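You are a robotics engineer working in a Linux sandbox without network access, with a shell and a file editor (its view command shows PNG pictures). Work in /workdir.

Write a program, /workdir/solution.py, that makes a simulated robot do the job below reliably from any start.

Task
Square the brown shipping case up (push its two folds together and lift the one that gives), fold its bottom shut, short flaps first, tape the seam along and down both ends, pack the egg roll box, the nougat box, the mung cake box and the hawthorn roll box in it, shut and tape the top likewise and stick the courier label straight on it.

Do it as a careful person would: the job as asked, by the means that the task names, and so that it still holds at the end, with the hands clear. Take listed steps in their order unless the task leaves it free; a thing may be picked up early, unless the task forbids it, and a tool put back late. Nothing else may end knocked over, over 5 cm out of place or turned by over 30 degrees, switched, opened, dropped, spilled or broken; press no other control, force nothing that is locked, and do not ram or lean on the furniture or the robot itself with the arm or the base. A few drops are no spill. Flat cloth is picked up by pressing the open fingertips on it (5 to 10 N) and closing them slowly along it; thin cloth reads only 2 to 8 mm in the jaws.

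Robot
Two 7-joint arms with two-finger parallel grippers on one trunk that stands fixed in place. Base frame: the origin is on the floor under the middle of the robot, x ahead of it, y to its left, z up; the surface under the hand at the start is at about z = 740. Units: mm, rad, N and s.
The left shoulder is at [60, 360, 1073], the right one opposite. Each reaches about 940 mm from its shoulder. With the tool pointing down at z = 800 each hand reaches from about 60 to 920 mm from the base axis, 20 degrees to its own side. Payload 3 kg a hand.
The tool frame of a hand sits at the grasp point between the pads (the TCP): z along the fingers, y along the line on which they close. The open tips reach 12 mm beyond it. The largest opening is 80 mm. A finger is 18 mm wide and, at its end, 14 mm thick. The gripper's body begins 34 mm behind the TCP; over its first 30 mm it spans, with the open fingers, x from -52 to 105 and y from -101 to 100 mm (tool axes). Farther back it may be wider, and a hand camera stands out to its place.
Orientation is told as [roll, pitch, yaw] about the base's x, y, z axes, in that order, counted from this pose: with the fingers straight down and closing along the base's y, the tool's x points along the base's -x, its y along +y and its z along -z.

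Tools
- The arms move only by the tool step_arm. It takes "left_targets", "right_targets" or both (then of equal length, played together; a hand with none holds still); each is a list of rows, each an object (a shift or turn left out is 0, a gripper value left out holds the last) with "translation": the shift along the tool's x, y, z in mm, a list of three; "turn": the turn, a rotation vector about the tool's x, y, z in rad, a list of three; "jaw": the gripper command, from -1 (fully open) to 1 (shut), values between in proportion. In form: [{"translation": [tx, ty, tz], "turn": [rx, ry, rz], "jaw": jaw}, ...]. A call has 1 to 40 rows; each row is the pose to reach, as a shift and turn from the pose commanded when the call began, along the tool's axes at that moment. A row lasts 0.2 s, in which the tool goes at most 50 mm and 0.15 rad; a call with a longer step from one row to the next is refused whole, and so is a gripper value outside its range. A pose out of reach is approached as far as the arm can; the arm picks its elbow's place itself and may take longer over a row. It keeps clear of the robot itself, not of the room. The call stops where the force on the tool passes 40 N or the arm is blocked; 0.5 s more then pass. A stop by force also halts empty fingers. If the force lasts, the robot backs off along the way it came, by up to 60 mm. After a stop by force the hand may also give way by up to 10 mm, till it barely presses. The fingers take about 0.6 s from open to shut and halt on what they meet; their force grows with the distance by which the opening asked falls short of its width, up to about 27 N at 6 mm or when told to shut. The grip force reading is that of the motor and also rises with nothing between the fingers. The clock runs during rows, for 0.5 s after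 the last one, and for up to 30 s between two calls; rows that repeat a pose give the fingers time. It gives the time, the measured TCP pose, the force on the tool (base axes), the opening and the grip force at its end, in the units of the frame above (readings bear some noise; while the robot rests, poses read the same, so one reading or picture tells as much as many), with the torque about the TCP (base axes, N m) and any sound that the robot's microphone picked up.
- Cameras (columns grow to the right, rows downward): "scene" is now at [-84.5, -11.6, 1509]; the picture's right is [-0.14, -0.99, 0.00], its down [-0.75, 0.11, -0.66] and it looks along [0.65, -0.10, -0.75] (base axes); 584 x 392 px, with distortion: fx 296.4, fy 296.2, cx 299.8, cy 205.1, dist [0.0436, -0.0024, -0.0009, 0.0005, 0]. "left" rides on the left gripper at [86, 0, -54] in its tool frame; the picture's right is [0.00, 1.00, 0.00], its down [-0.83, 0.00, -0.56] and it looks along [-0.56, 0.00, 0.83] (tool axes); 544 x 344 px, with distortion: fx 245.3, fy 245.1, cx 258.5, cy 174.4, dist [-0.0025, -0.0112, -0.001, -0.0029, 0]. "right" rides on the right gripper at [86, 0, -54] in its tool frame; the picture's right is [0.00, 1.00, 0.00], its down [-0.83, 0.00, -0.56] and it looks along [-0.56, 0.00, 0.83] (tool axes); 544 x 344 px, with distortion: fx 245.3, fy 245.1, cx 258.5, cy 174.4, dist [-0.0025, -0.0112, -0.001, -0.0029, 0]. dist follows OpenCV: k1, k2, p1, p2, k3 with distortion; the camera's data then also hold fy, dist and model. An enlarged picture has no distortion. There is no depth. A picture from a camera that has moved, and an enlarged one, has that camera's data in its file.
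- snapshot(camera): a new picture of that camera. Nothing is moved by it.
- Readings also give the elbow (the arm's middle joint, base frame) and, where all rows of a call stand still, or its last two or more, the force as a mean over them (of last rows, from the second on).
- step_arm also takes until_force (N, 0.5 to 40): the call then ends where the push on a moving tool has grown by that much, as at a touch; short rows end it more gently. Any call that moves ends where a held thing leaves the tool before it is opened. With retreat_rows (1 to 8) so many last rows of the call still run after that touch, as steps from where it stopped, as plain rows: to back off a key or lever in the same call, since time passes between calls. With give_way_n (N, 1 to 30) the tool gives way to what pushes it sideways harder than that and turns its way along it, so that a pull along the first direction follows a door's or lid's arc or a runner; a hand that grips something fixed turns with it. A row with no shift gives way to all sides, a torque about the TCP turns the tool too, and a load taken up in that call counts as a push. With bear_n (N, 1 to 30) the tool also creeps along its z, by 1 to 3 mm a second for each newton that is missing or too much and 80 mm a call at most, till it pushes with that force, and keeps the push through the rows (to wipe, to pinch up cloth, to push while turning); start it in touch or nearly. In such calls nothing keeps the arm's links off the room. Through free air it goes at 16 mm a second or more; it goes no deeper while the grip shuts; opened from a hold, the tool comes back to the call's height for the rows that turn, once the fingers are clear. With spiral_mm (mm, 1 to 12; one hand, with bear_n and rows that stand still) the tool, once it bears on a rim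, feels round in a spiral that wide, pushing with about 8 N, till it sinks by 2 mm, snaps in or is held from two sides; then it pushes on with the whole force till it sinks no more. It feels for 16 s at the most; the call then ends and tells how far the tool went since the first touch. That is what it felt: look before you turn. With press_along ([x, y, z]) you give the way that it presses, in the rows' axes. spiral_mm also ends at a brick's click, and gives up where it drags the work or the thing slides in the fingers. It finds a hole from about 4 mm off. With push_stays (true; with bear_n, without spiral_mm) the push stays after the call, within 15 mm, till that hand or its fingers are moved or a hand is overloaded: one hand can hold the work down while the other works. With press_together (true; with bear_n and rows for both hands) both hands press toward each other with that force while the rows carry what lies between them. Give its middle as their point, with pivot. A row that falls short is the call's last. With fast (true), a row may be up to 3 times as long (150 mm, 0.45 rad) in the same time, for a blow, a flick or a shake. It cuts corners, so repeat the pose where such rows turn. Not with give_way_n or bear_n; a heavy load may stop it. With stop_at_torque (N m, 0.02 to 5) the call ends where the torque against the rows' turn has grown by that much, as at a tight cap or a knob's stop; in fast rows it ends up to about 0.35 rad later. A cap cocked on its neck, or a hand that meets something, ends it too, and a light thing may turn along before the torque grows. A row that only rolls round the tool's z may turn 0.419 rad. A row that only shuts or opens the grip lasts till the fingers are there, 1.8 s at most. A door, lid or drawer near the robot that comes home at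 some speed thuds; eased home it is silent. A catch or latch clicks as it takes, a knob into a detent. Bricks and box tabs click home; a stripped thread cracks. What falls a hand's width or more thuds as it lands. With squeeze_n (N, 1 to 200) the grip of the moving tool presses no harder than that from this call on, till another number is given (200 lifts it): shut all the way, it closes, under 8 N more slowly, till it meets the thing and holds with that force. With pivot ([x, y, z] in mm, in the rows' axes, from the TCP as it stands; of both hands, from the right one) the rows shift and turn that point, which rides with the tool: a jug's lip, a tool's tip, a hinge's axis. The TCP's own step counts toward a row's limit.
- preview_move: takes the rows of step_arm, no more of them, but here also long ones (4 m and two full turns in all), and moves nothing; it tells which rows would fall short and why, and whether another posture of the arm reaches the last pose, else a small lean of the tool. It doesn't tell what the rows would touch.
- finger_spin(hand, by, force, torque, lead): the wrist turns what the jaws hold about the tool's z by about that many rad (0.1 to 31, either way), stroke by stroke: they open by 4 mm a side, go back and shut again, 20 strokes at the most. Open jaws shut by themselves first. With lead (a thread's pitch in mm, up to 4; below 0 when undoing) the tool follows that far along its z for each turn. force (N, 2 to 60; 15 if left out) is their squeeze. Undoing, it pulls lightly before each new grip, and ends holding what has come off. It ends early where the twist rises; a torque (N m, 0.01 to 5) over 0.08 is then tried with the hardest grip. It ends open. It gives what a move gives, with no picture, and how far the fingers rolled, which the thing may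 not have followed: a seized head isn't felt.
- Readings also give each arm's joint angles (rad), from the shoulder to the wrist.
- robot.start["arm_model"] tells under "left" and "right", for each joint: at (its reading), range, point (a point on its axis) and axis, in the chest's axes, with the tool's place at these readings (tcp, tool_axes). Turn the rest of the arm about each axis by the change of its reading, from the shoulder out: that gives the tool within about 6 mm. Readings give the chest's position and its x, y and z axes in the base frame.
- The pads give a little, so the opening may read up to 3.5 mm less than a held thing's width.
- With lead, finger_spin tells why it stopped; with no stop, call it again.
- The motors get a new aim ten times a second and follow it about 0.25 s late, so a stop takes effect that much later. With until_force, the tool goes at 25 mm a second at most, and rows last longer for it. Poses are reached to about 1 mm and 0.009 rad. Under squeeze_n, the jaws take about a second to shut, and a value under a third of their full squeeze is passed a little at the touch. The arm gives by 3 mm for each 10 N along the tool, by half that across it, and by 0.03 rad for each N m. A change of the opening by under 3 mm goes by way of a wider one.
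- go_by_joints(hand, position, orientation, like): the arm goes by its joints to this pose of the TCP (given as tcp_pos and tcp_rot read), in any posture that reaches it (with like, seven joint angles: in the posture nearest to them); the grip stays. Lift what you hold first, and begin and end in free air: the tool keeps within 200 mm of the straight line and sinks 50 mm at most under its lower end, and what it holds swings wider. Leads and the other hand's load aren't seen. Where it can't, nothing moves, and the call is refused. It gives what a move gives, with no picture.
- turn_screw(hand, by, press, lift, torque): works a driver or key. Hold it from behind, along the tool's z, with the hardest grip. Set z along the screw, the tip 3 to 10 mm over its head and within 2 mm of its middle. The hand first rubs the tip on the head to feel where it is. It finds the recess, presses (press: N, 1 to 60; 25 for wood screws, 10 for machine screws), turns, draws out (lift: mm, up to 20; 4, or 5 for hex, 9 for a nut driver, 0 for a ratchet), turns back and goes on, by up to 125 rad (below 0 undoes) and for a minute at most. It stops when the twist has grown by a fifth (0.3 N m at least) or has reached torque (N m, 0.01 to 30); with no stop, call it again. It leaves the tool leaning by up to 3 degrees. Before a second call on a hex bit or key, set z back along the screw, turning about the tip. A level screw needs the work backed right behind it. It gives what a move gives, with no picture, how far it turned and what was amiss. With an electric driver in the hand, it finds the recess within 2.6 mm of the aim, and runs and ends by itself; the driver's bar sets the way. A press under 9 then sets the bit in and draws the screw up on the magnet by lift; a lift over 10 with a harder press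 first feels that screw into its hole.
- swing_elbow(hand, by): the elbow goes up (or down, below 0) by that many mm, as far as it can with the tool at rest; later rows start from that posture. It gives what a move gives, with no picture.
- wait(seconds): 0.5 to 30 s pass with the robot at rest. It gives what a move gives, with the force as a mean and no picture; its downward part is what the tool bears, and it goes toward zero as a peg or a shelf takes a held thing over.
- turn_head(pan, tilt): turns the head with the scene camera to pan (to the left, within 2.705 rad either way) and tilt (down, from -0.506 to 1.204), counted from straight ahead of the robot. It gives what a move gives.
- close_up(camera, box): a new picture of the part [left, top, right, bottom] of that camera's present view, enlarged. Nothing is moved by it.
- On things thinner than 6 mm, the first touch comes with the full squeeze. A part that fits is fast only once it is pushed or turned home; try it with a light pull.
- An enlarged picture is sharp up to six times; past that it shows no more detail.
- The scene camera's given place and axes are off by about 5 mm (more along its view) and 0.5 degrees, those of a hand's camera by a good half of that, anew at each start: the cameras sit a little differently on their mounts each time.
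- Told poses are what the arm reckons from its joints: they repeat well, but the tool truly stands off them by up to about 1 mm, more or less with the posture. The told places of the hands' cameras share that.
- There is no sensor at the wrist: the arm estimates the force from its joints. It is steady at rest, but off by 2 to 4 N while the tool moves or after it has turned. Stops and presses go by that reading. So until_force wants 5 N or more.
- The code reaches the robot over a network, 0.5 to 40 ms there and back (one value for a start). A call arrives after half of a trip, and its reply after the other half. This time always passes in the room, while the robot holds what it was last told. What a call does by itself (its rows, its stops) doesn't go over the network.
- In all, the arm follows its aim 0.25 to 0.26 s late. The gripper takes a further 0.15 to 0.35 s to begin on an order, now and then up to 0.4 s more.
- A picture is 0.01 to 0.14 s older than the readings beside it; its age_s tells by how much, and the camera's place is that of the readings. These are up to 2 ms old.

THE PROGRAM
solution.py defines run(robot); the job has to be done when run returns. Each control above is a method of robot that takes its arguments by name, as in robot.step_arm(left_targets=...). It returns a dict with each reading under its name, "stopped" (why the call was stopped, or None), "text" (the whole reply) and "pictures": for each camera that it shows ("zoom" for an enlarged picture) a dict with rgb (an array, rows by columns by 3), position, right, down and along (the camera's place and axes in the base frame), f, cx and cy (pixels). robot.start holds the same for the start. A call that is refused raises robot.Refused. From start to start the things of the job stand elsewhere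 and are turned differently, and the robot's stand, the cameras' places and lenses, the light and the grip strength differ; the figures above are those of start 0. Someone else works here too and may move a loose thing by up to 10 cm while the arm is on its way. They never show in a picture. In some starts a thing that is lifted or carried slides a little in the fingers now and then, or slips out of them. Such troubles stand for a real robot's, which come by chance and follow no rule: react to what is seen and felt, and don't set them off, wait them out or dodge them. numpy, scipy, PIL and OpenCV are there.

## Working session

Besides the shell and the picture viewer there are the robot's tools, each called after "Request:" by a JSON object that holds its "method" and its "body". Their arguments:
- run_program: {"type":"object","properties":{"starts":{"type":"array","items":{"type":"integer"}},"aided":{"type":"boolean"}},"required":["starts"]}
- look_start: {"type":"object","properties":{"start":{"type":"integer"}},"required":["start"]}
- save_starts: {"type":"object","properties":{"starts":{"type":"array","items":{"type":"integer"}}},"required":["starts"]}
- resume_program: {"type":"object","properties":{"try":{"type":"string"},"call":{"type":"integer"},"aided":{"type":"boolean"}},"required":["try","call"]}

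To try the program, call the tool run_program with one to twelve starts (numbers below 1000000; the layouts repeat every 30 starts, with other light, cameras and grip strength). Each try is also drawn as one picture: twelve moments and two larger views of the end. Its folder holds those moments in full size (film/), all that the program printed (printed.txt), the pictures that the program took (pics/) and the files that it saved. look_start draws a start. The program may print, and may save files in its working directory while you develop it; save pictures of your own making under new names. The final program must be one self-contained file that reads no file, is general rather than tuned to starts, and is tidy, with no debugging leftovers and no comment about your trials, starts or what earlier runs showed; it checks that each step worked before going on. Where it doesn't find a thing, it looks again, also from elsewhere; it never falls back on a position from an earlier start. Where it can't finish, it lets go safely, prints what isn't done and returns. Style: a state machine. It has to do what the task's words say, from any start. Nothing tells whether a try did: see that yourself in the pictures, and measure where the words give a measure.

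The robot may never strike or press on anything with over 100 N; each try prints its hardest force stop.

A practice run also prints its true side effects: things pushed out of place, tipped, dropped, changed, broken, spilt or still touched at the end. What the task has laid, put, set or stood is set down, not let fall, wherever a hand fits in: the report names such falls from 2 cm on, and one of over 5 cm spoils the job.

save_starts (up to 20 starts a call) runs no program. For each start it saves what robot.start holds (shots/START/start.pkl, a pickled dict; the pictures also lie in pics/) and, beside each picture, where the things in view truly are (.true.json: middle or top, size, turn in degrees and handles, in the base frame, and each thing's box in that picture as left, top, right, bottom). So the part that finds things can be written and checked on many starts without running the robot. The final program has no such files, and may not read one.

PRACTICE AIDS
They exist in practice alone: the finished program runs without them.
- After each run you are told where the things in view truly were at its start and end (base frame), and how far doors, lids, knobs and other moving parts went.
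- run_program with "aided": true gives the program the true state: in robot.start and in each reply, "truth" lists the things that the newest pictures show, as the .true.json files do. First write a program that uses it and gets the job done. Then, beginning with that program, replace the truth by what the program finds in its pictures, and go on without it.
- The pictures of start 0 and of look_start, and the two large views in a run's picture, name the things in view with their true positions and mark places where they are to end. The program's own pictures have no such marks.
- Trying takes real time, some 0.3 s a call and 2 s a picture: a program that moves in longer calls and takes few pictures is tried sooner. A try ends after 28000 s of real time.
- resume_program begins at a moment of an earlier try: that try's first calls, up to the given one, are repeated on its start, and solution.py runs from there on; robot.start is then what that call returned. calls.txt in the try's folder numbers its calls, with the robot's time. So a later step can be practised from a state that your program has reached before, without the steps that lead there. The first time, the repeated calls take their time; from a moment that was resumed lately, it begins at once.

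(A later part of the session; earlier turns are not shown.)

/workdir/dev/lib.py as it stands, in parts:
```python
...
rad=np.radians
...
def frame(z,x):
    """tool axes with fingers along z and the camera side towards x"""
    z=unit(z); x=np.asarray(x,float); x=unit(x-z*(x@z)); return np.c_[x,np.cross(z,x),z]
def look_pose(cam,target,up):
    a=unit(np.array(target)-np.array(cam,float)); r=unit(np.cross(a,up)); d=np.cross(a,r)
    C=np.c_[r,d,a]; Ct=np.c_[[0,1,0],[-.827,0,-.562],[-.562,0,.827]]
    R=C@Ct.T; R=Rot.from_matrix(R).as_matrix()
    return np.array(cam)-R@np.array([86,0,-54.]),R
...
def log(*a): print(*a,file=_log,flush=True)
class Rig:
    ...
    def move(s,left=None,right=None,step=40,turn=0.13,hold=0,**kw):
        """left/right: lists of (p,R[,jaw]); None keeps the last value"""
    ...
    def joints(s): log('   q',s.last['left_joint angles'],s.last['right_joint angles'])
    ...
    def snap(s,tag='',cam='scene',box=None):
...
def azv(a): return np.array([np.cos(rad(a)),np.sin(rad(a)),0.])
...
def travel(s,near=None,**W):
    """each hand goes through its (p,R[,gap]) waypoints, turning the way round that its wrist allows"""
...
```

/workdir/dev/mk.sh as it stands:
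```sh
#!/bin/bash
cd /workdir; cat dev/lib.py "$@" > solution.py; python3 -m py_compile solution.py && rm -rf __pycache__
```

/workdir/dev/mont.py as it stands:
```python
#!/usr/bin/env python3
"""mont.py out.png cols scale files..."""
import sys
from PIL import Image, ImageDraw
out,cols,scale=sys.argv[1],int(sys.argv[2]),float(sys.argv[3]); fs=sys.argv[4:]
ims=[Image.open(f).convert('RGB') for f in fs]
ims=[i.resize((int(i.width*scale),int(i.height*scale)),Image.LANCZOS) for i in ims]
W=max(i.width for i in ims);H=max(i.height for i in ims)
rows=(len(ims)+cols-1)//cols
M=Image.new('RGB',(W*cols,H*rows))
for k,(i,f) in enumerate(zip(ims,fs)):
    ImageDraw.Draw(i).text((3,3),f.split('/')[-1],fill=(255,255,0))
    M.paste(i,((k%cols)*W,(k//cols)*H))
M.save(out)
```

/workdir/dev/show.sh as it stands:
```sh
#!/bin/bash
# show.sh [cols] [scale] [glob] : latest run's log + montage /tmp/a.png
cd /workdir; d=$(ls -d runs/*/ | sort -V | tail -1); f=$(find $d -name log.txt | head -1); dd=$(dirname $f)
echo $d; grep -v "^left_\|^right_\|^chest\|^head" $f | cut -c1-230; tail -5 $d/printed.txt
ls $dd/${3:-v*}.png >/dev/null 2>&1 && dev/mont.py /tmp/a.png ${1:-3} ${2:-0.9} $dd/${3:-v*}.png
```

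Request:
{"method": "resume_program", "body": {"try": "022_start0", "call": 38, "aided": true}}

```text
start 0: the program ran to its end; ended at 144 s after 44 calls; force stops 3, the hardest at 51 N; side effects: none; picture: runs/028_start0/film.png
truly, at the start (base frame, mm): brown shipping case middle [445.0, -214.0, 742.0], turned -74.0 degrees; egg roll box middle [613.0, 237.0, 767.0], turned -82.0 degrees; brown shipping case inside top [402.0, -226.0, 818.0], turned -74.0 degrees; nougat box middle [530.0, 229.0, 763.0], turned -87.0 degrees; mung cake box middle [624.0, 119.0, 765.0], turned -88.0 degrees; hawthorn roll box middle [541.0, 111.0, 766.0], turned -83.0 degrees; courier label middle [695.0, -169.0, 815.0], turned -65.0 degrees; brown shipping case back wall middle [485.0, -358.0, 751.0], turned to 178.0 degrees (shut 90.0, open 0.0); brown shipping case back top flap middle [571.0, -334.0, 751.0], turned to 0.0 degrees (shut 90.0, open 0.0); brown shipping case back bottom flap middle [399.0, -382.0, 751.0], turned to 0.0 degrees (shut 90.0, open 0.0); green order tray middle [577.0, 174.0, 746.0], turned -175.0 degrees; brown shipping case front top flap middle [530.0, -190.0, 742.0], turned to 0.0 degrees (shut 90.0, open 0.0); brown shipping case left wall middle [435.0, -180.0, 748.0], turned to 2.0 degrees (shut 90.0, open 0.0); brown shipping case front bottom flap middle [359.0, -237.0, 742.0], turned to 0.0 degrees (shut 90.0, open 0.0); brown shipping case left top flap middle [517.0, -157.0, 748.0], turned to 0.0 degrees (shut 90.0, open 0.0); brown shipping case left bottom flap middle [354.0, -202.0, 748.0], turned to 0.0 degrees (shut 90.0, open 0.0)
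truly, at the end (base frame, mm): brown shipping case middle [393.0, -123.0, 866.0], turned -120.0 degrees; egg roll box middle [613.0, 237.0, 767.0], turned -82.0 degrees; brown shipping case inside top [460.0, -162.0, 911.0], turned -120.0 degrees; nougat box middle [530.0, 229.0, 763.0], turned -87.0 degrees; mung cake box middle [624.0, 119.0, 765.0], turned -88.0 degrees; hawthorn roll box middle [541.0, 111.0, 766.0], turned -83.0 degrees; brown shipping case front bottom flap middle [418.0, -137.0, 943.0], turned to 46.6 degrees (shut 90.0, open 0.0); brown shipping case back bottom flap middle [498.0, -190.0, 941.0], turned to 51.7 degrees (shut 90.0, open 0.0); brown shipping case right bottom flap middle [423.0, -229.0, 914.0], turned to 88.7 degrees (shut 90.0, open 0.0); brown shipping case left bottom flap middle [494.0, -100.0, 914.0], turned to 88.6 degrees (shut 90.0, open 0.0); brown shipping case back wall middle [523.0, -205.0, 866.0], turned to 92.5 degrees (shut 90.0, open 0.0); brown shipping case right wall middle [403.0, -261.0, 866.0], turned to 87.5 degrees (shut 90.0, open 0.0); brown shipping case left wall middle [514.0, -67.0, 866.0], turned to 87.5 degrees (shut 90.0, open 0.0); brown shipping case back top flap middle [527.0, -207.0, 778.0], turned to -6.6 degrees (shut 90.0, open 0.0); brown shipping case front top flap middle [394.0, -124.0, 778.0], turned to 1.4 degrees (shut 90.0, open 0.0); brown shipping case right top flap middle [403.0, -261.0, 781.0], turned to 0.8 degrees (shut 90.0, open 0.0)
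truly, parts that move: brown shipping case back wall turns from 90 (shut) to 0 (open) degrees: 178 at the start, 90.1 to 178 on the way, 92.5 at the end; brown shipping case back top flap turns from 90 (shut) to 0 (open) degrees: 0 at the start, -21.7 to 0.6 on the way, -6.6 at the end; brown shipping case back bottom flap turns from 90 (shut) to 0 (open) degrees: 0 at the start, -68 to 90.3 on the way, 51.7 at the end; brown shipping case front top flap turns from 90 (shut) to 0 (open) degrees: 0 at the start, 0 to 2.7 on the way, 1.4 at the end; brown shipping case left wall turns from 90 (shut) to 0 (open) degrees: 2 at the start, 2 to 89.9 on the way, 87.5 at the end; brown shipping case front bottom flap turns from 90 (shut) to 0 (open) degrees: 0 at the start, -1.1 to 90.3 on the way, 46.6 at the end; brown shipping case left top flap turns from 90 (shut) to 0 (open) degrees: 0 at the start, -0.5 to 0 on the way, -0.5 at the end; brown shipping case left bottom flap turns from 90 (shut) to 0 (open) degrees: 0 at the start, 0 to 115.3 on the way, 88.6 at the end
```

```bash
cd /workdir; dev/show.sh 5 0.55
```

```text
runs/028_start0/
  OFF left 62.3 0.293 left hand out of reach, approached as far as the arm can: row 18 (row 18: the arm would meet the other arm; short by 3.0 mm and 0.035 rad)|left joints allow a turn about the tool's z of: [4.189, -1.571]|right
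  OFF right 61.2 0.538 left hand out of reach, approached as far as the arm can: row 18 (row 18: the arm would meet the other arm; short by 3.0 mm and 0.035 rad)|left joints allow a turn about the tool's z of: [4.189, -1.571]|righ
#5 ready L [ 422.2 -121.3 1046.6] F[0.6 1.7 0.4] g40.0 R [ 500.8 -210.1 1046.2] F[ 0.5 -4.7  2. ] g40.5
     case [396.0, -126.0, 866.0] -120.0 90 bBf=0 btf=0 bw=90 fBf=0 ftf=0 lBf=0 lw=90 rBf=-0 rtf=-0 rw=90
   q [0.827, 0.12, 0.077, 2.019, 0.124, 0.871, 0.545] [1.557, -0.595, -1.197, 2.347, -0.394, 1.068, -1.461]
  STOP 6 step_arm stopped in row 12 (right hand): the force on the tool passed its limit at 44 N (the readin
#7 out-6 L [ 401.4 -125.3 1006.1] F[2.1 0.7 1.3] g40.0 R [ 526.8 -204.  1005.2] F[-0.6 -5.6  5.2] g41.6
     case [401.0, -127.0, 866.0] -119.0 90 bBf=-1 btf=1 bw=90 fBf=-1 ftf=0 lBf=0 lw=90 rBf=-0 rtf=-0 rw=90
  STOP 8 step_arm stopped in row 5 (right hand): the force on the tool passed its limit at 51 N (the reading
#9 out-12 L [ 397.  -123.5 1004.6] F[2.1 0.1 2.2] g39.9 R [ 533.1 -205.9 1005.1] F[-1.4 -7.9  7.8] g39.2
     case [404.0, -131.0, 866.0] -115.0 90 bBf=-1 btf=0 bw=92 fBf=0 ftf=0 lBf=0 lw=88 rBf=-0 rtf=-0 rw=88
  STOP 10 step_arm stopped in row 5 (right hand): the force on the tool passed its limit at 43 N (the reading
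#11 out-20 L [ 390.8 -120.1 1002.5] F[0.3 0.7 0.7] g40.0 R [ 537.9 -207.8 1005. ] F[-1.7 -7.7  7.6] g39.3
     case [407.0, -138.0, 866.0] -113.0 90 bBf=-1 btf=-0 bw=93 fBf=-1 ftf=1 lBf=0 lw=87 rBf=-0 rtf=-0 rw=87
#13 out-30 L [ 373.3 -116.3  982.1] F[0.3 0.9 2.9] g39.8 R [ 549.1 -214.1  988.9] F[ 7.4 -8.1 26.9] g40.2
     case [381.0, -126.0, 866.0] -112.0 92 bBf=-32 btf=-22 bw=94 fBf=3 ftf=2 lBf=0 ltf=-0 lw=86 rBf=-0 rw=86
#15 out-45 L [ 362.6 -110.1  973.2] F[-0.1  0.7  1.1] g40.0 R [ 555.8 -219.8  973.1] F[ 3.4 -5.3 10.7] g40.0
     case [372.0, -122.0, 866.0] -111.0 92 bBf=-51 btf=-22 bw=97 fBf=2 ftf=3 lBf=0 ltf=-0 lw=83 rBf=-0 rtf=1 rw=83
#17 out-65 L [ 352.  -104.3  956.7] F[1.1 1.  1. ] g40.0 R [ 565.4 -225.7  955.9] F[ 0.6 -5.   7.8] g39.8
     case [372.0, -122.0, 866.0] -111.0 91 bBf=-68 btf=-17 bw=98 fBf=2 ftf=1 lBf=0 ltf=-0 lw=82 rBf=-0 rtf=1 rw=82
#19 rest L [ 391.1 -125.7 1058.3] F[2.3 1.1 0. ] g40.0 R [ 527.5 -204.7 1056.7] F[-2.4 -6.4  2.3] g39.6
     case [402.0, -130.0, 866.0] -118.0 90 bBf=-34 btf=-7 bw=97 fBf=1 ftf=1 lBf=0 ltf=-0 lw=83 rBf=-0 rw=83
#22 in120 L [517.4 -63.7 898.3] F[2.4 0.6 7.1] g79.9 R [ 399.3 -267.5  896.6] F[-0.6 -6.7  7.3] g79.9
     case [403.0, -129.0, 866.0] -120.0 90 bBf=-34 bw=93 fBf=-1 ftf=1 lBf=115 ltf=-0 lw=87 rBf=119 rtf=1 rw=87
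   q [0.665, 0.433, 0.035, 1.963, 0.405, 0.738, -0.131] [1.229, -0.614, -1.346, 2.918, -0.953, 0.421, -1.84]
#24 back L [ 525.1  -50.  1036.4] F[ 3.9  1.  -1.8] g79.9 R [ 392.4 -280.7 1036.6] F[-0.8 -6.6  1.1] g79.7
     case [402.0, -130.0, 866.0] -119.0 90 bBf=-34 bw=93 fBf=-1 lBf=60 ltf=-0 lw=87 rBf=62 rtf=1 rw=87
#28 over L [ 430.1 -149.   979.1] F[1.2 0.7 0.5] g79.9 R [ 579.2 -234.8  979.2] F[-0.3 -5.7  7. ] g39.8
     case [390.0, -123.0, 866.0] -119.0 90 bBf=-46 btf=-12 bw=93 fBf=-1 ftf=2 lBf=60 ltf=-0 lw=87 rBf=62 rw=87
   q [0.895, 0.262, 0.061, 2.032, -0.161, 0.661, 0.545] [2.026, -0.522, -1.716, 2.164, -0.571, 1.021, -1.984]
#30 held L [ 430.5 -149.5  925.8] F[ 0.9 -0.5  3.9] g62.2 R [ 578.7 -234.6  978. ] F[-1.2 -8.1  2.4] g39.6
     case [391.0, -122.0, 866.0] -120.0 90 bBf=-34 btf=-9 bw=93 fBf=-1 ftf=1 lBf=92 lw=87 rBf=92 rtf=1 rw=87
#32 R20 L [ 429.9 -149.2  925.1] F[-0.4  2.   2.5] g62.3 R [ 516.9 -198.4  985.6] F[-0.2 -6.9  3.6] g39.6
     case [390.0, -122.0, 866.0] -120.0 90 bBf=18 btf=-9 bw=92 fBf=-1 ftf=1 lBf=93 lw=88 rBf=93 rtf=1 rw=88
#34 R45 L [ 429.9 -149.2  925.3] F[-0.5  1.9  2.1] g62.4 R [ 500.8 -189.3  968.5] F[-0.2 -8.9  8.6] g39.5
     case [390.0, -122.0, 866.0] -120.0 90 bBf=42 btf=-9 bw=93 fBf=-1 ftf=1 lBf=93 lw=87 rBf=93 rtf=1 rw=87
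#36 R88 L [ 430.4 -149.5  925.4] F[ 2.4 -0.6  2.8] g62.4 R [ 490.5 -182.8  935.8] F[-3.1 -5.3  9.4] g39.5
     case [390.0, -122.0, 866.0] -120.0 90 bBf=86 btf=-8 bw=93 fBf=-1 ftf=1 lBf=93 lw=87 rBf=93 rtf=1 rw=87
#38 left L [337.5 -95.7 979.7] F[ 2.   0.5 -0.3] g40.5 R [ 490.9 -183.1  935.8] F[-2.1 -4.9  9.6] g39.5
     case [391.0, -123.0, 866.0] -120.0 90 bBf=86 btf=-8 bw=93 fBf=-1 lBf=89 ltf=-0 lw=87 rBf=90 rtf=1 rw=87
   q [0.895, 0.054, 0.133, 2.267, -0.04, 0.777, 0.534] [2.068, -0.702, -1.733, 2.239, -0.342, 1.138, -2.019]
#40 L90 L [ 426.4 -147.2  939.4] F[ 2.1 -1.4 10.3] g40.5 R [ 489.9 -183.1  935.2] F[-4.2 -5.7  7. ] g39.5
     case [392.0, -123.0, 866.0] -120.0 90 bBf=88 btf=-6 bw=93 fBf=82 ftf=3 lBf=90 lw=87 rBf=90 rtf=1 rw=87
   q [1.047, 0.288, -0.131, 2.199, -0.63, 0.248, 0.984] [2.072, -0.707, -1.737, 2.238, -0.339, 1.143, -2.021]
#42 100 L [ 427.3 -147.9  933.8] F[ 0.7  2.5 13.9] g40.5 R [ 490.4 -183.2  933.1] F[-5.6 -8.2 25.7] g39.5
     case [393.0, -123.0, 866.0] -120.0 90 bBf=90 btf=-6 bw=92 fBf=90 ftf=2 lBf=90 lw=88 rBf=90 rtf=1 rw=88
#44 rel L [ 408.6 -135.7 1062.3] F[ 0.9  0.1 -0.5] g40.5 R [ 508.9 -194.  1060.4] F[-0.5 -6.3  2.3] g39.6
     case [393.0, -123.0, 866.0] -120.0 90 bBf=52 btf=-7 bw=92 fBf=47 ftf=1 lBf=89 lw=88 rBf=89 rtf=1 rw=88
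```

View /tmp/a.png

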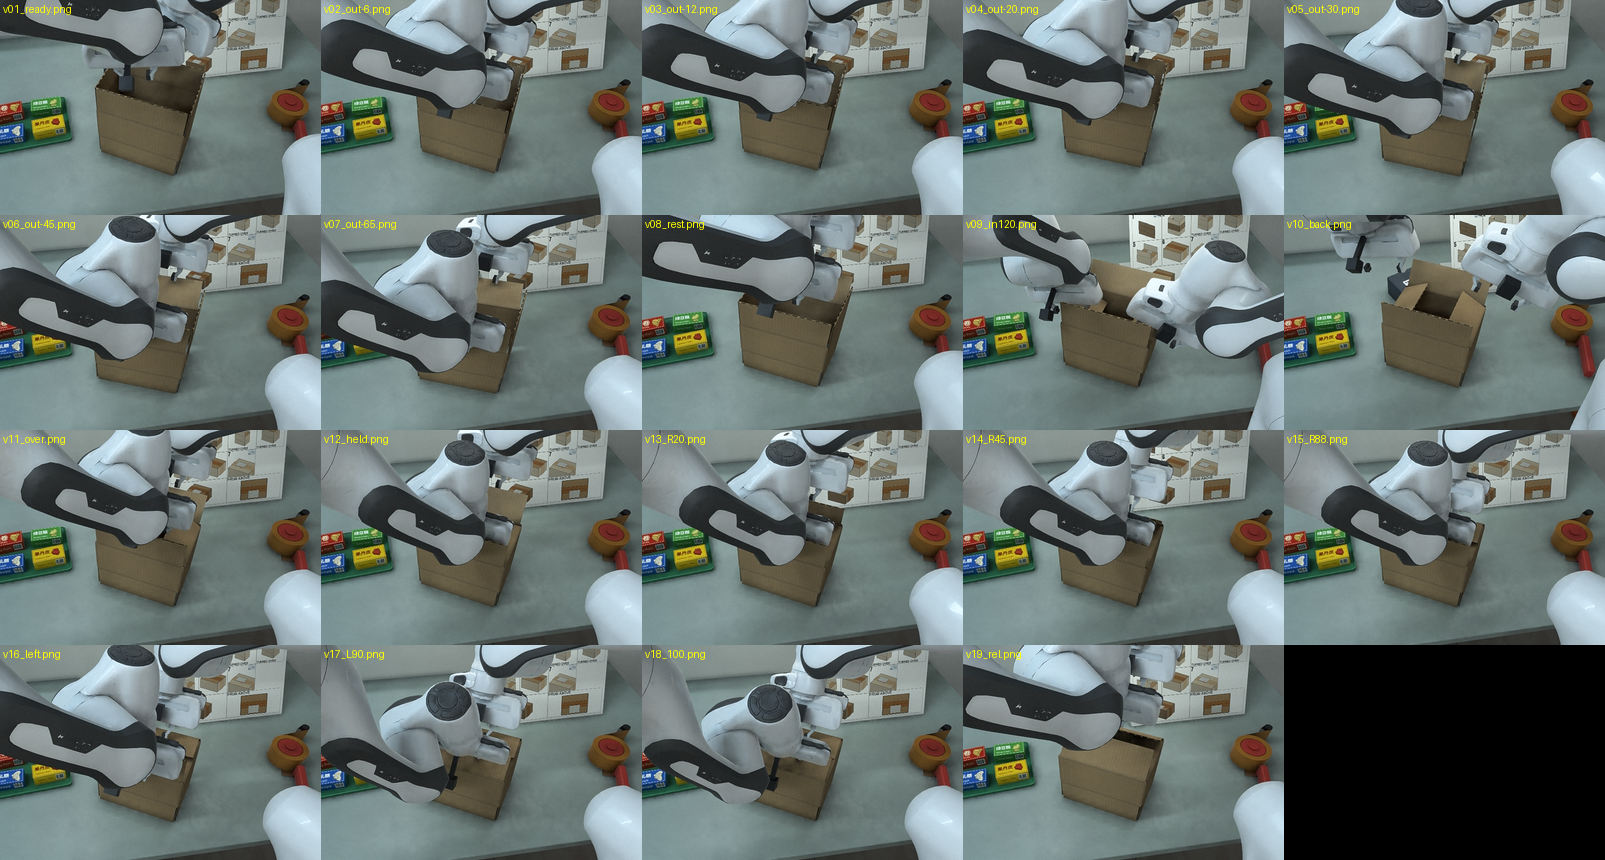

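```bash
cd /workdir; cp dev/e7.py dev/close_v1.py
ls runs/00[1-7]*/pics | head -80; tail -3 runs/028_start0/calls.txt; cat dev/k1.py; cat dev/kin.py
```

```text
runs/002_start1/pics:
000_left.json
000_left.png
000_right.json
000_right.png
000_scene.json
000_scene.png

runs/003_start0/pics:
000_left.json
000_left.png
000_right.json
000_right.png
000_scene.json
000_scene.png
003_scene.json
003_scene.png
004_zoom.json
004_zoom.png
005_zoom.json
005_zoom.png
006_zoom.json
006_zoom.png
007_zoom.json
007_zoom.png

runs/004_start0/pics:
000_left.json
000_left.png
000_right.json
000_right.png
000_scene.json
000_scene.png
003_zoom.json
003_zoom.png
004_zoom.json
004_zoom.png
005_zoom.json
005_zoom.png
006_zoom.json
006_zoom.png
007_zoom.json
007_zoom.png
008_zoom.json
008_zoom.png
011_zoom.json
011_zoom.png
013_zoom.json
013_zoom.png
016_zoom.json
016_zoom.png
018_zoom.json
018_zoom.png

runs/005_start0/pics:
000_left.json
000_left.png
000_right.json
000_right.png
000_scene.json
000_scene.png
003_zoom.json
003_zoom.png
006_zoom.json
006_zoom.png
008_zoom.json
008_zoom.png
011_zoom.json
011_zoom.png
013_zoom.json
013_zoom.png

runs/006_start0/pics:
000_left.json
000_left.png
000_right.json
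000_right.png
000_scene.json
000_scene.png
007_scene.json
80 141.1 s close_up
81 144.4 s step_arm
82 144.4 s close_up
from kin import *
def gun(roller,d,lam):
    l=rad(lam); up=Z*np.cos(l)+d*np.sin(l); v=-d*np.cos(l)+Z*np.sin(l)
    return roller+180*up+32*v,frame(np.cross(d,Z),up)
for az in (-120,-135,-150,-165,-180):
  d=np.array([np.cos(rad(az)),np.sin(rad(az)),0])
  for H in (104,180):
    M=np.array([480,-170,740.+H]); print(az,H)
    W=[gun(M-126*d-55*Z,d,10),gun(M-113*d+12*Z,d,20),gun(M+113*d+12*Z,d,50),gun(M+126*d-55*Z,d,60)]
    q=track(AR,[([500,-400,1050],frame(-Z,-X))],show=False)[-1]
    track(AR,W,q)
import numpy as np,pickle
from scipy.spatial.transform import Rotation as Rot
_s=pickle.load(open('/workdir/shots/0/start.pkl','rb')); AM=_s['arm_model']; CH=np.array(_s['chest position'])
class Arm:
    def __init__(s,h):
        m=AM[h]; s.at=np.array(m['at']); s.lo,s.hi=np.array(m['range']).T
        s.pt=np.array(m['point'])+CH; s.ax=np.array(m['axis']); s.ax/=np.linalg.norm(s.ax,axis=1)[:,None]
        s.tcp=np.array(m['tcp'])+CH; s.R=Rot.from_matrix(np.array(m['tool_axes']).T).as_matrix()
    def fk(s,q):
        R=np.eye(3); t=np.zeros(3); P=[];A=[]
        for p,a,d in zip(s.pt,s.ax,q-s.at):
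            P.append(R@p+t); A.append(R@a)
            K=np.array([[0,-a[2],a[1]],[a[2],0,-a[0]],[-a[1],a[0],0]]); Q=np.eye(3)+np.sin(d)*K+(1-np.cos(d))*K@K
            t=R@(p-Q@p)+t; R=R@Q
        return R@s.tcp+t,R@s.R,np.array(P),np.array(A)
    def ik(s,p,R,q,n=60,m=.05):
        q=np.array(q,float)
        for i in range(n):
            x,Q,P,A=s.fk(q); e=np.r_[(p-x)/300,Rot.from_matrix(R@Q.T).as_rotvec()]
            if np.abs(e).max()<1e-3: return q,True
            J=np.r_[np.cross(A,x-P).T/300,A.T]
            for _ in range(3):
                d=J.T@np.linalg.solve(J@J.T+1e-3*np.eye(6),e); d*=min(1,.4/np.abs(d).max())
                bad=((q+d>s.hi-m)&(d>0))|((q+d<s.lo+m)&(d<0))
                if not bad.any(): break
                J[:,bad]=0
            q=np.clip(q+d,s.lo+m,s.hi-m)
        return q,False
    def sols(s,p,R,n=30,seed=0):
        r=np.random.default_rng(seed); out=[]
        for i in range(n):
            q,ok=s.ik(np.array(p,float),R,r.uniform(s.lo,s.hi)*[.6,.6,.6,1,.8,1,1])
            if ok: out.append(q)
        return out
    def margin(s,q): return np.minimum(q-s.lo,s.hi-q).min()

Z=np.array([0,0,1.]); X=np.array([1.,0,0]); Y=np.array([0,1.,0]); rad=np.radians
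np.set_printoptions(precision=2,suppress=True,linewidth=200)
def unit(v): v=np.asarray(v,float); return v/np.linalg.norm(v)
def rot(axis,deg): return Rot.from_rotvec(unit(axis)*rad(deg)).as_matrix()
def frame(z,x):
    z=unit(z); x=np.asarray(x,float); x=unit(x-z*(x@z)); return np.c_[x,np.cross(z,x),z]
AL,AR=Arm('left'),Arm('right')
def track(A,poses,q=None,show=True):
    q=A.at.copy() if q is None else np.array(q,float); x,Q,_,_=A.fk(q); out=[]
    for p,R in poses:
        p=np.array(p,float); rv=Rot.from_matrix(Q.T@R).as_rotvec(); n=int(max(1,np.linalg.norm(p-x)/25,np.linalg.norm(rv)/.1)); good=True
        for k in range(1,n+1):
            q,ok=A.ik(x+(p-x)*k/n,Q@Rot.from_rotvec(rv*k/n).as_matrix(),q); good&=ok
        x,Q=p,R; out.append(q); P=A.fk(q)[2]
        if show: print('ok ' if good else 'end' if ok else 'BAD',q,'m%.2f'%A.margin(q),'elbow',P[3].round(),'wrist',P[5].round())
    return out
```

```bash
cd /workdir; dev/mont.py /tmp/a.png 3 0.9 runs/004_start0/pics/01[1368]_zoom.png runs/005_start0/pics/0{03,06,08,11,13}_zoom.png
```

```text
(no output)
```

View /tmp/a.png

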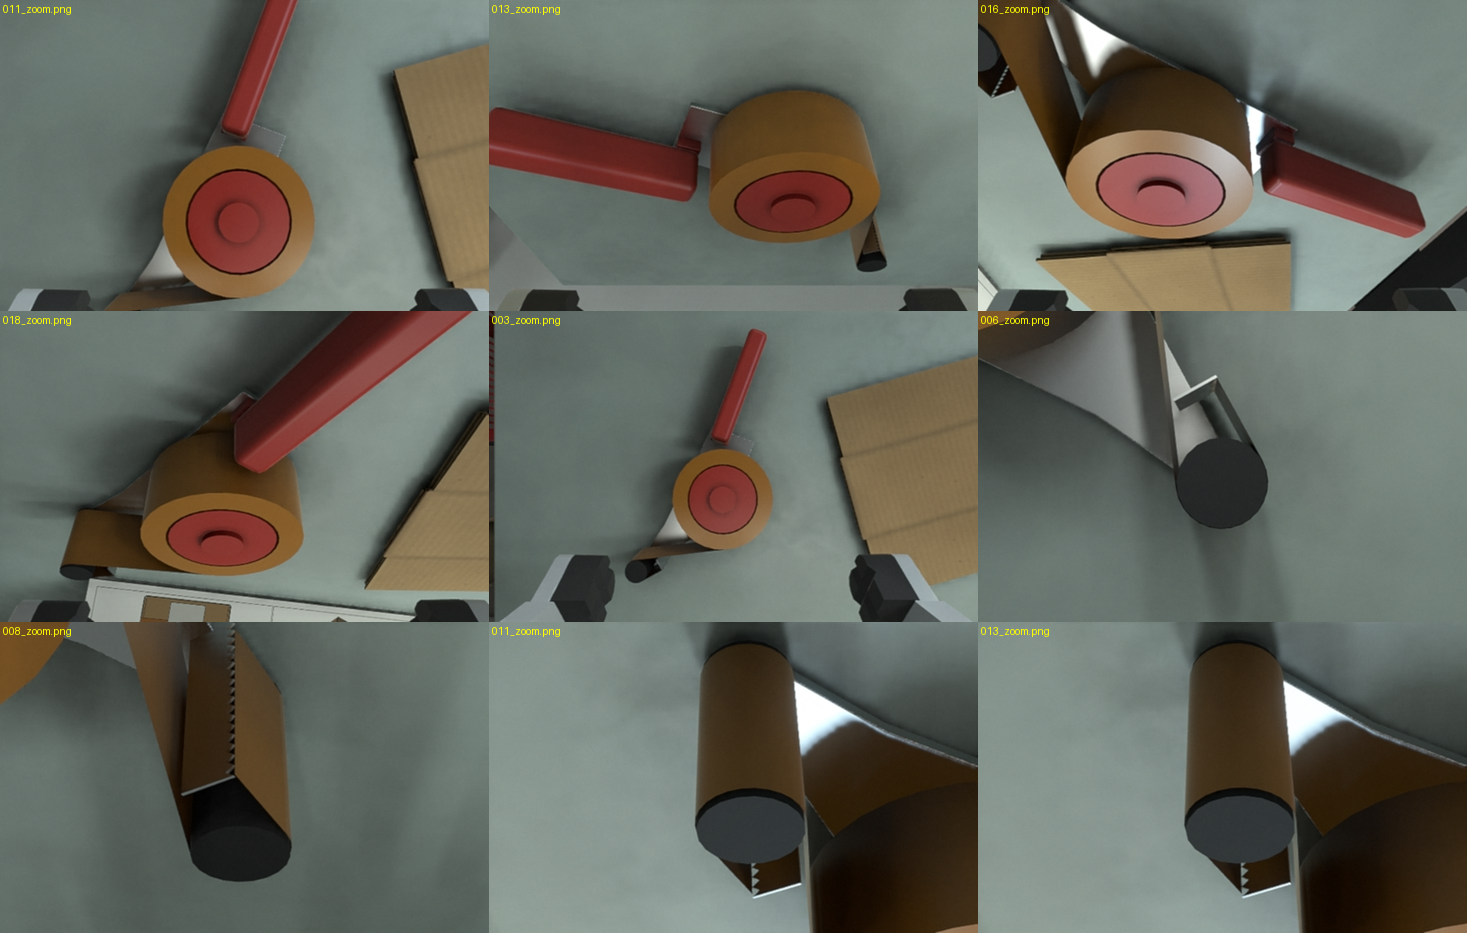

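```bash
cd /workdir; cat > dev/vis.py <<'E'
import numpy as np,cv2,json
from PIL import Image
np.set_printoptions(precision=1,suppress=True,linewidth=200)
def load(f):
    c=json.load(open(f[:-4]+'.json')); c['rgb']=np.array(Image.open(f).convert('RGB')); return c
def project(c,P):
    d=np.asarray(P,float)-c['position']; w=d@np.array(c['along']); x=d@np.array(c['right'])/w; y=d@np.array(c['down'])/w
    k1,k2,p1,p2,k3=c.get('dist') or [0]*5; r=x*x+y*y; s=1+r*(k1+r*(k2+r*k3))
    return np.stack([c['cx']+c['f']*(x*s+2*p1*x*y+p2*(r+2*x*x)),c['cy']+c.get('fy',c['f'])*(y*s+p1*(r+2*y*y)+2*p2*x*y)],-1)
def ray(c,uv):
    K=np.array([[c['f'],0,c['cx']],[0,c.get('fy',c['f']),c['cy']],[0,0,1]])
    n=cv2.undistortPoints(np.asarray(uv,float).reshape(-1,1,2),K,np.array(c.get('dist') or [0.]*5))[:,0]
    return n[:,:1]*np.array(c['right'])+n[:,1:]*np.array(c['down'])+c['along']
def onplane(c,uv,z):
    d=ray(c,uv); return c['position']+d*((z-c['position'][2])/d[:,2:])
def ortho(c,O,U,V,ur,vr,s=2):
    """picture of the plane O+u U+v V; columns u, rows v"""
    u,v=np.meshgrid(np.arange(ur[0],ur[1],1/s),np.arange(vr[0],vr[1],1/s)); m=project(c,np.array(O)+u[...,None]*np.array(U)+v[...,None]*np.array(V)).astype('f4')
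    return cv2.remap(c['rgb'],m[...,0],m[...,1],cv2.INTER_LINEAR)
def grid(im,ur,vr,s,step=20):
    im=im.copy()
    for u in range(int(np.ceil(ur[0]/step))*step,ur[1],step):
        x=int((u-ur[0])*s); im[::4,x]=(0,255,255); cv2.putText(im,str(u),(x+2,10),0,.35,(255,255,0))
    for v in range(int(np.ceil(vr[0]/step))*step,vr[1],step):
        y=int((v-vr[0])*s); im[y,::4]=(0,255,255); cv2.putText(im,str(v),(0,y-2),0,.35,(255,255,0))
    return im
E
cat > /tmp/t.py <<'E'
import sys; sys.path.insert(0,'/workdir/dev')
from vis import *
c=load('/workdir/runs/005_start0/pics/003_zoom.png'); print({k:v for k,v in c.items() if k!='rgb'})
ur,vr=(300,680),(440,660)
out=[grid(ortho(c,[0,0,z],[1,0,0],[0,-1,0],ur,vr,3),ur,vr,3) for z in (798,785)]
Image.fromarray(np.vstack(out)).save('/tmp/a.png')
E
python3 /tmp/t.py
```

```text
{'position': [473.6, -618.5, 1120.4], 'right': [0.0005, 1.0, 0.0007], 'down': [1.0, -0.0005, -0.0001], 'along': [-0.0001, 0.0007, -1.0], 'f': 333.5, 'cx': 260.7, 'cy': 171.3, 'age_s': 0.031}
```

View /tmp/a.png

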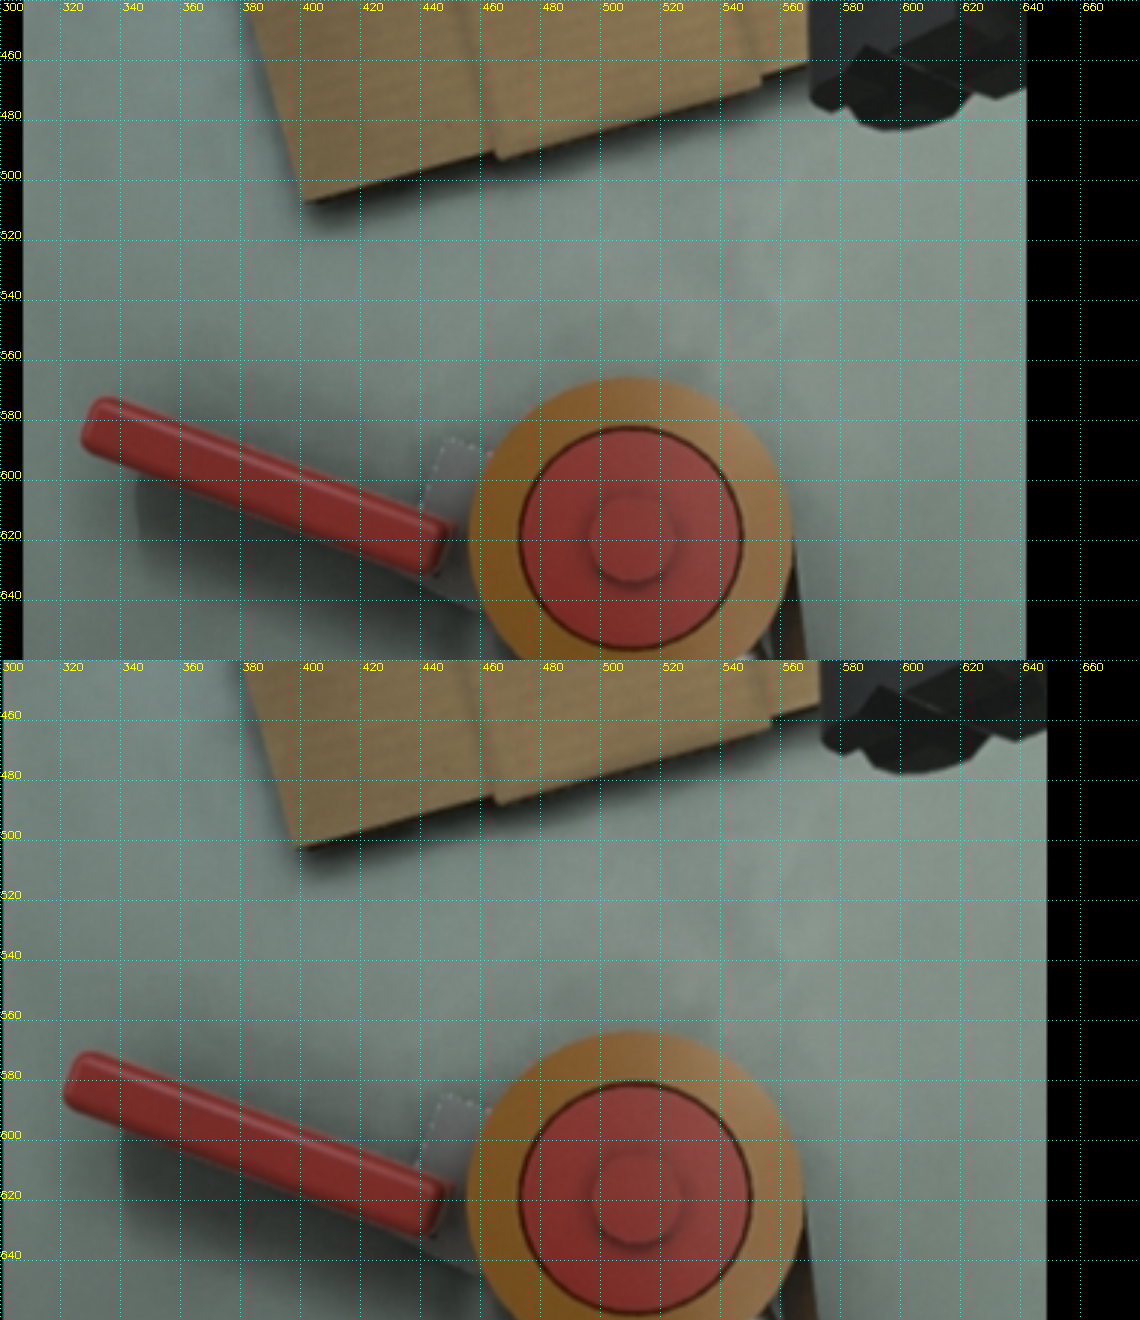

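```bash
cd /workdir
cat >> dev/lib.py <<'E'
def gunpose(roller,d,lam,G=(183,34.5)):
    l=rad(lam); up=Z*np.cos(l)+d*np.sin(l); v=-d*np.cos(l)+Z*np.sin(l)
    return roller+G[0]*up+G[1]*v,frame(np.cross(d,Z),up)
def torque(s,h): return np.array(s.last[h+'_torque'])*1000
Rig.torque=torque
E
cat > dev/e9.py <<'E'
def run(robot):
    g=Rig(robot); V=[470,-200,880]
    a=azv(-120); b=np.cross(Z,a); H=np.array([460,-164,918.75])
    C=np.array([510.5,-619.5,769]); u=azv(-19.7); v=np.cross(Z,u)
    P=C-75*u-25.5*v; R=frame(-Z,-u)
    g.travel(right=[(g.p['right']+100*b+30*Z,None),(P+200*Z,R,56),(P+60*Z,R)],left=[(g.p['left']-100*b,None),look_pose([330,-330,1000],[500,-590,830],Z)]); g.joints()
    g.move(right=(P,R),step=15,hold=2); g.snap('open','right')
    g.move(right=(P,R,0),hold=6); g.snap('shut','right'); log(g.torque('right'),g.last['right_finger_force'])
    g.move(right=(P+10*Z,R),step=3,hold=3); g.snap('up10','left',[170,100,370,230]); log(g.torque('right'))
    g.move(right=(P+60*Z,R),step=10,hold=3); g.snap('up60','left',[170,100,370,230]); log(g.torque('right')); g.snap('up60','right')
    Q=frame(-u,Z)
    g.move(right=[(P+200*Z,R),(P+300*Z+60*u,Q)],step=25,turn=.1,hold=3); g.snap('hang','left'); log(g.torque('right')); g.snap('hang','right'); g.snap('hang'); g.joints()
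E
dev/mk.sh dev/e9.py
```

```text
(no output)
```

Request:
{"method": "resume_program", "body": {"try": "028_start0", "call": 82, "aided": true}}

```text
start 0: the program ran to its end; ended at 170 s after 15 calls; force stops 3, the hardest at 51 N; side effects: order gun is still touched; picture: runs/029_start0/film.png
truly, at the start (base frame, mm): brown shipping case middle [445.0, -214.0, 742.0], turned -74.0 degrees; egg roll box middle [613.0, 237.0, 767.0], turned -82.0 degrees; brown shipping case inside top [402.0, -226.0, 818.0], turned -74.0 degrees; nougat box middle [530.0, 229.0, 763.0], turned -87.0 degrees; mung cake box middle [624.0, 119.0, 765.0], turned -88.0 degrees; hawthorn roll box middle [541.0, 111.0, 766.0], turned -83.0 degrees; courier label middle [695.0, -169.0, 815.0], turned -65.0 degrees; brown shipping case back wall middle [485.0, -358.0, 751.0], turned to 178.0 degrees (shut 90.0, open 0.0); brown shipping case back top flap middle [571.0, -334.0, 751.0], turned to 0.0 degrees (shut 90.0, open 0.0); brown shipping case back bottom flap middle [399.0, -382.0, 751.0], turned to 0.0 degrees (shut 90.0, open 0.0); green order tray middle [577.0, 174.0, 746.0], turned -175.0 degrees; brown shipping case front top flap middle [530.0, -190.0, 742.0], turned to 0.0 degrees (shut 90.0, open 0.0); brown shipping case left wall middle [435.0, -180.0, 748.0], turned to 2.0 degrees (shut 90.0, open 0.0); brown shipping case front bottom flap middle [359.0, -237.0, 742.0], turned to 0.0 degrees (shut 90.0, open 0.0); brown shipping case left top flap middle [517.0, -157.0, 748.0], turned to 0.0 degrees (shut 90.0, open 0.0); brown shipping case left bottom flap middle [354.0, -202.0, 748.0], turned to 0.0 degrees (shut 90.0, open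 0.0)
truly, at the end (base frame, mm): brown shipping case middle [438.0, -190.0, 866.0], turned -95.0 degrees; courier label middle [695.0, -169.0, 815.0], turned -65.0 degrees; red tape gun middle [495.0, -622.0, 1033.0], turned -171.0 degrees; brown shipping case right wall middle [503.0, -312.0, 866.0], turned to 87.5 degrees (shut 90.0, open 0.0); brown shipping case right bottom flap middle [508.0, -274.0, 914.0], turned to 88.7 degrees (shut 90.0, open 0.0); brown shipping case right top flap middle [503.0, -311.0, 781.0], turned to 0.8 degrees (shut 90.0, open 0.0); brown shipping case front bottom flap middle [465.0, -193.0, 943.0], turned to 46.4 degrees (shut 90.0, open 0.0); brown shipping case front top flap middle [438.0, -191.0, 778.0], turned to 0.6 degrees (shut 90.0, open 0.0); brown shipping case back bottom flap middle [560.0, -208.0, 941.0], turned to 51.4 degrees (shut 90.0, open 0.0); brown shipping case back wall middle [590.0, -211.0, 866.0], turned to 92.5 degrees (shut 90.0, open 0.0); brown shipping case left bottom flap middle [519.0, -127.0, 914.0], turned to 88.6 degrees (shut 90.0, open 0.0); shipping case leaflet middle [805.0, -502.0, 873.0], turned -89.0 degrees
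truly, parts that move: brown shipping case back wall turns from 90 (shut) to 0 (open) degrees: 178 at the start, 90.1 to 178 on the way, 92.5 at the end; brown shipping case back top flap turns from 90 (shut) to 0 (open) degrees: 0 at the start, -21.7 to 0.6 on the way, -6.6 at the end; brown shipping case back bottom flap turns from 90 (shut) to 0 (open) degrees: 0 at the start, -68 to 90.3 on the way, 51.4 at the end; brown shipping case front top flap turns from 90 (shut) to 0 (open) degrees: 0 at the start, 0 to 2.7 on the way, 0.6 at the end; brown shipping case left wall turns from 90 (shut) to 0 (open) degrees: 2 at the start, 2 to 89.9 on the way, 87.5 at the end; brown shipping case front bottom flap turns from 90 (shut) to 0 (open) degrees: 0 at the start, -1.1 to 90.3 on the way, 46.4 at the end; brown shipping case left top flap turns from 90 (shut) to 0 (open) degrees: 0 at the start, -0.5 to 0 on the way, -0.5 at the end; brown shipping case left bottom flap turns from 90 (shut) to 0 (open) degrees: 0 at the start, 0 to 115.3 on the way, 88.6 at the end
```

```bash
cd /workdir; dev/show.sh 3 0.9 | grep -v "  case"
```

```text
runs/029_start0/
   q [1.367, 0.808, -0.161, 1.658, -2.808, 0.976, -0.098] [0.367, 0.372, -0.873, 2.51, 0.654, 0.469, -0.73]
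#4 open L [ 363.2 -381.7  918.5] F[ 1.6 -1.2 -1.5] g40.5 R [ 433.5 -618.6  769.1] F[ 2.2 -0.4 -1.1] g55.6
#6 shut L [ 363.3 -381.6  918.5] F[ 2.5 -0.9 -1.6] g40.5 R [ 433.5 -618.5  769.2] F[ 2.4 -0.9 -0.3] g21.8
[ 160.  450. -160.] 27.1
#8 up10 L [ 363.3 -381.7  918.5] F[ 2.3 -1.5 -1.4] g40.5 R [ 433.6 -618.6  779.3] F[ 1.4  0.6 -6.8] g21.8
[ -10.  560. -100.]
#10 up60 L [ 363.4 -381.9  918.4] F[ 2.7 -0.9 -2. ] g40.5 R [ 433.3 -618.6  829. ] F[ 3.  -0.1 -6.1] g21.8
[ -90.  580. -100.]
#11 up60 L [ 363.4 -381.9  918.4] F[ 2.7 -0.9 -2. ] g40.5 R [ 433.3 -618.6  829. ] F[ 3.  -0.1 -6.1] g21.8
#13 hang L [ 363.5 -381.9  918.3] F[ 1.7 -2.2 -2. ] g40.5 R [ 489.7 -638.4 1069.9] F[ 0.8  3.3 -4. ] g21.8
[-250.   10.  140.]
#14 hang L [ 363.5 -381.9  918.3] F[ 1.7 -2.2 -2. ] g40.5 R [ 489.7 -638.4 1069.9] F[ 0.8  3.3 -4. ] g21.8
#15 hang L [ 363.5 -381.9  918.3] F[ 1.7 -2.2 -2. ] g40.5 R [ 489.7 -638.4 1069.9] F[ 0.8  3.3 -4. ] g21.8
   q [1.367, 0.81, -0.161, 1.656, -2.808, 0.977, -0.098] [-0.091, 1.164, -0.784, 0.831, -0.257, 2.758, -0.944]
```

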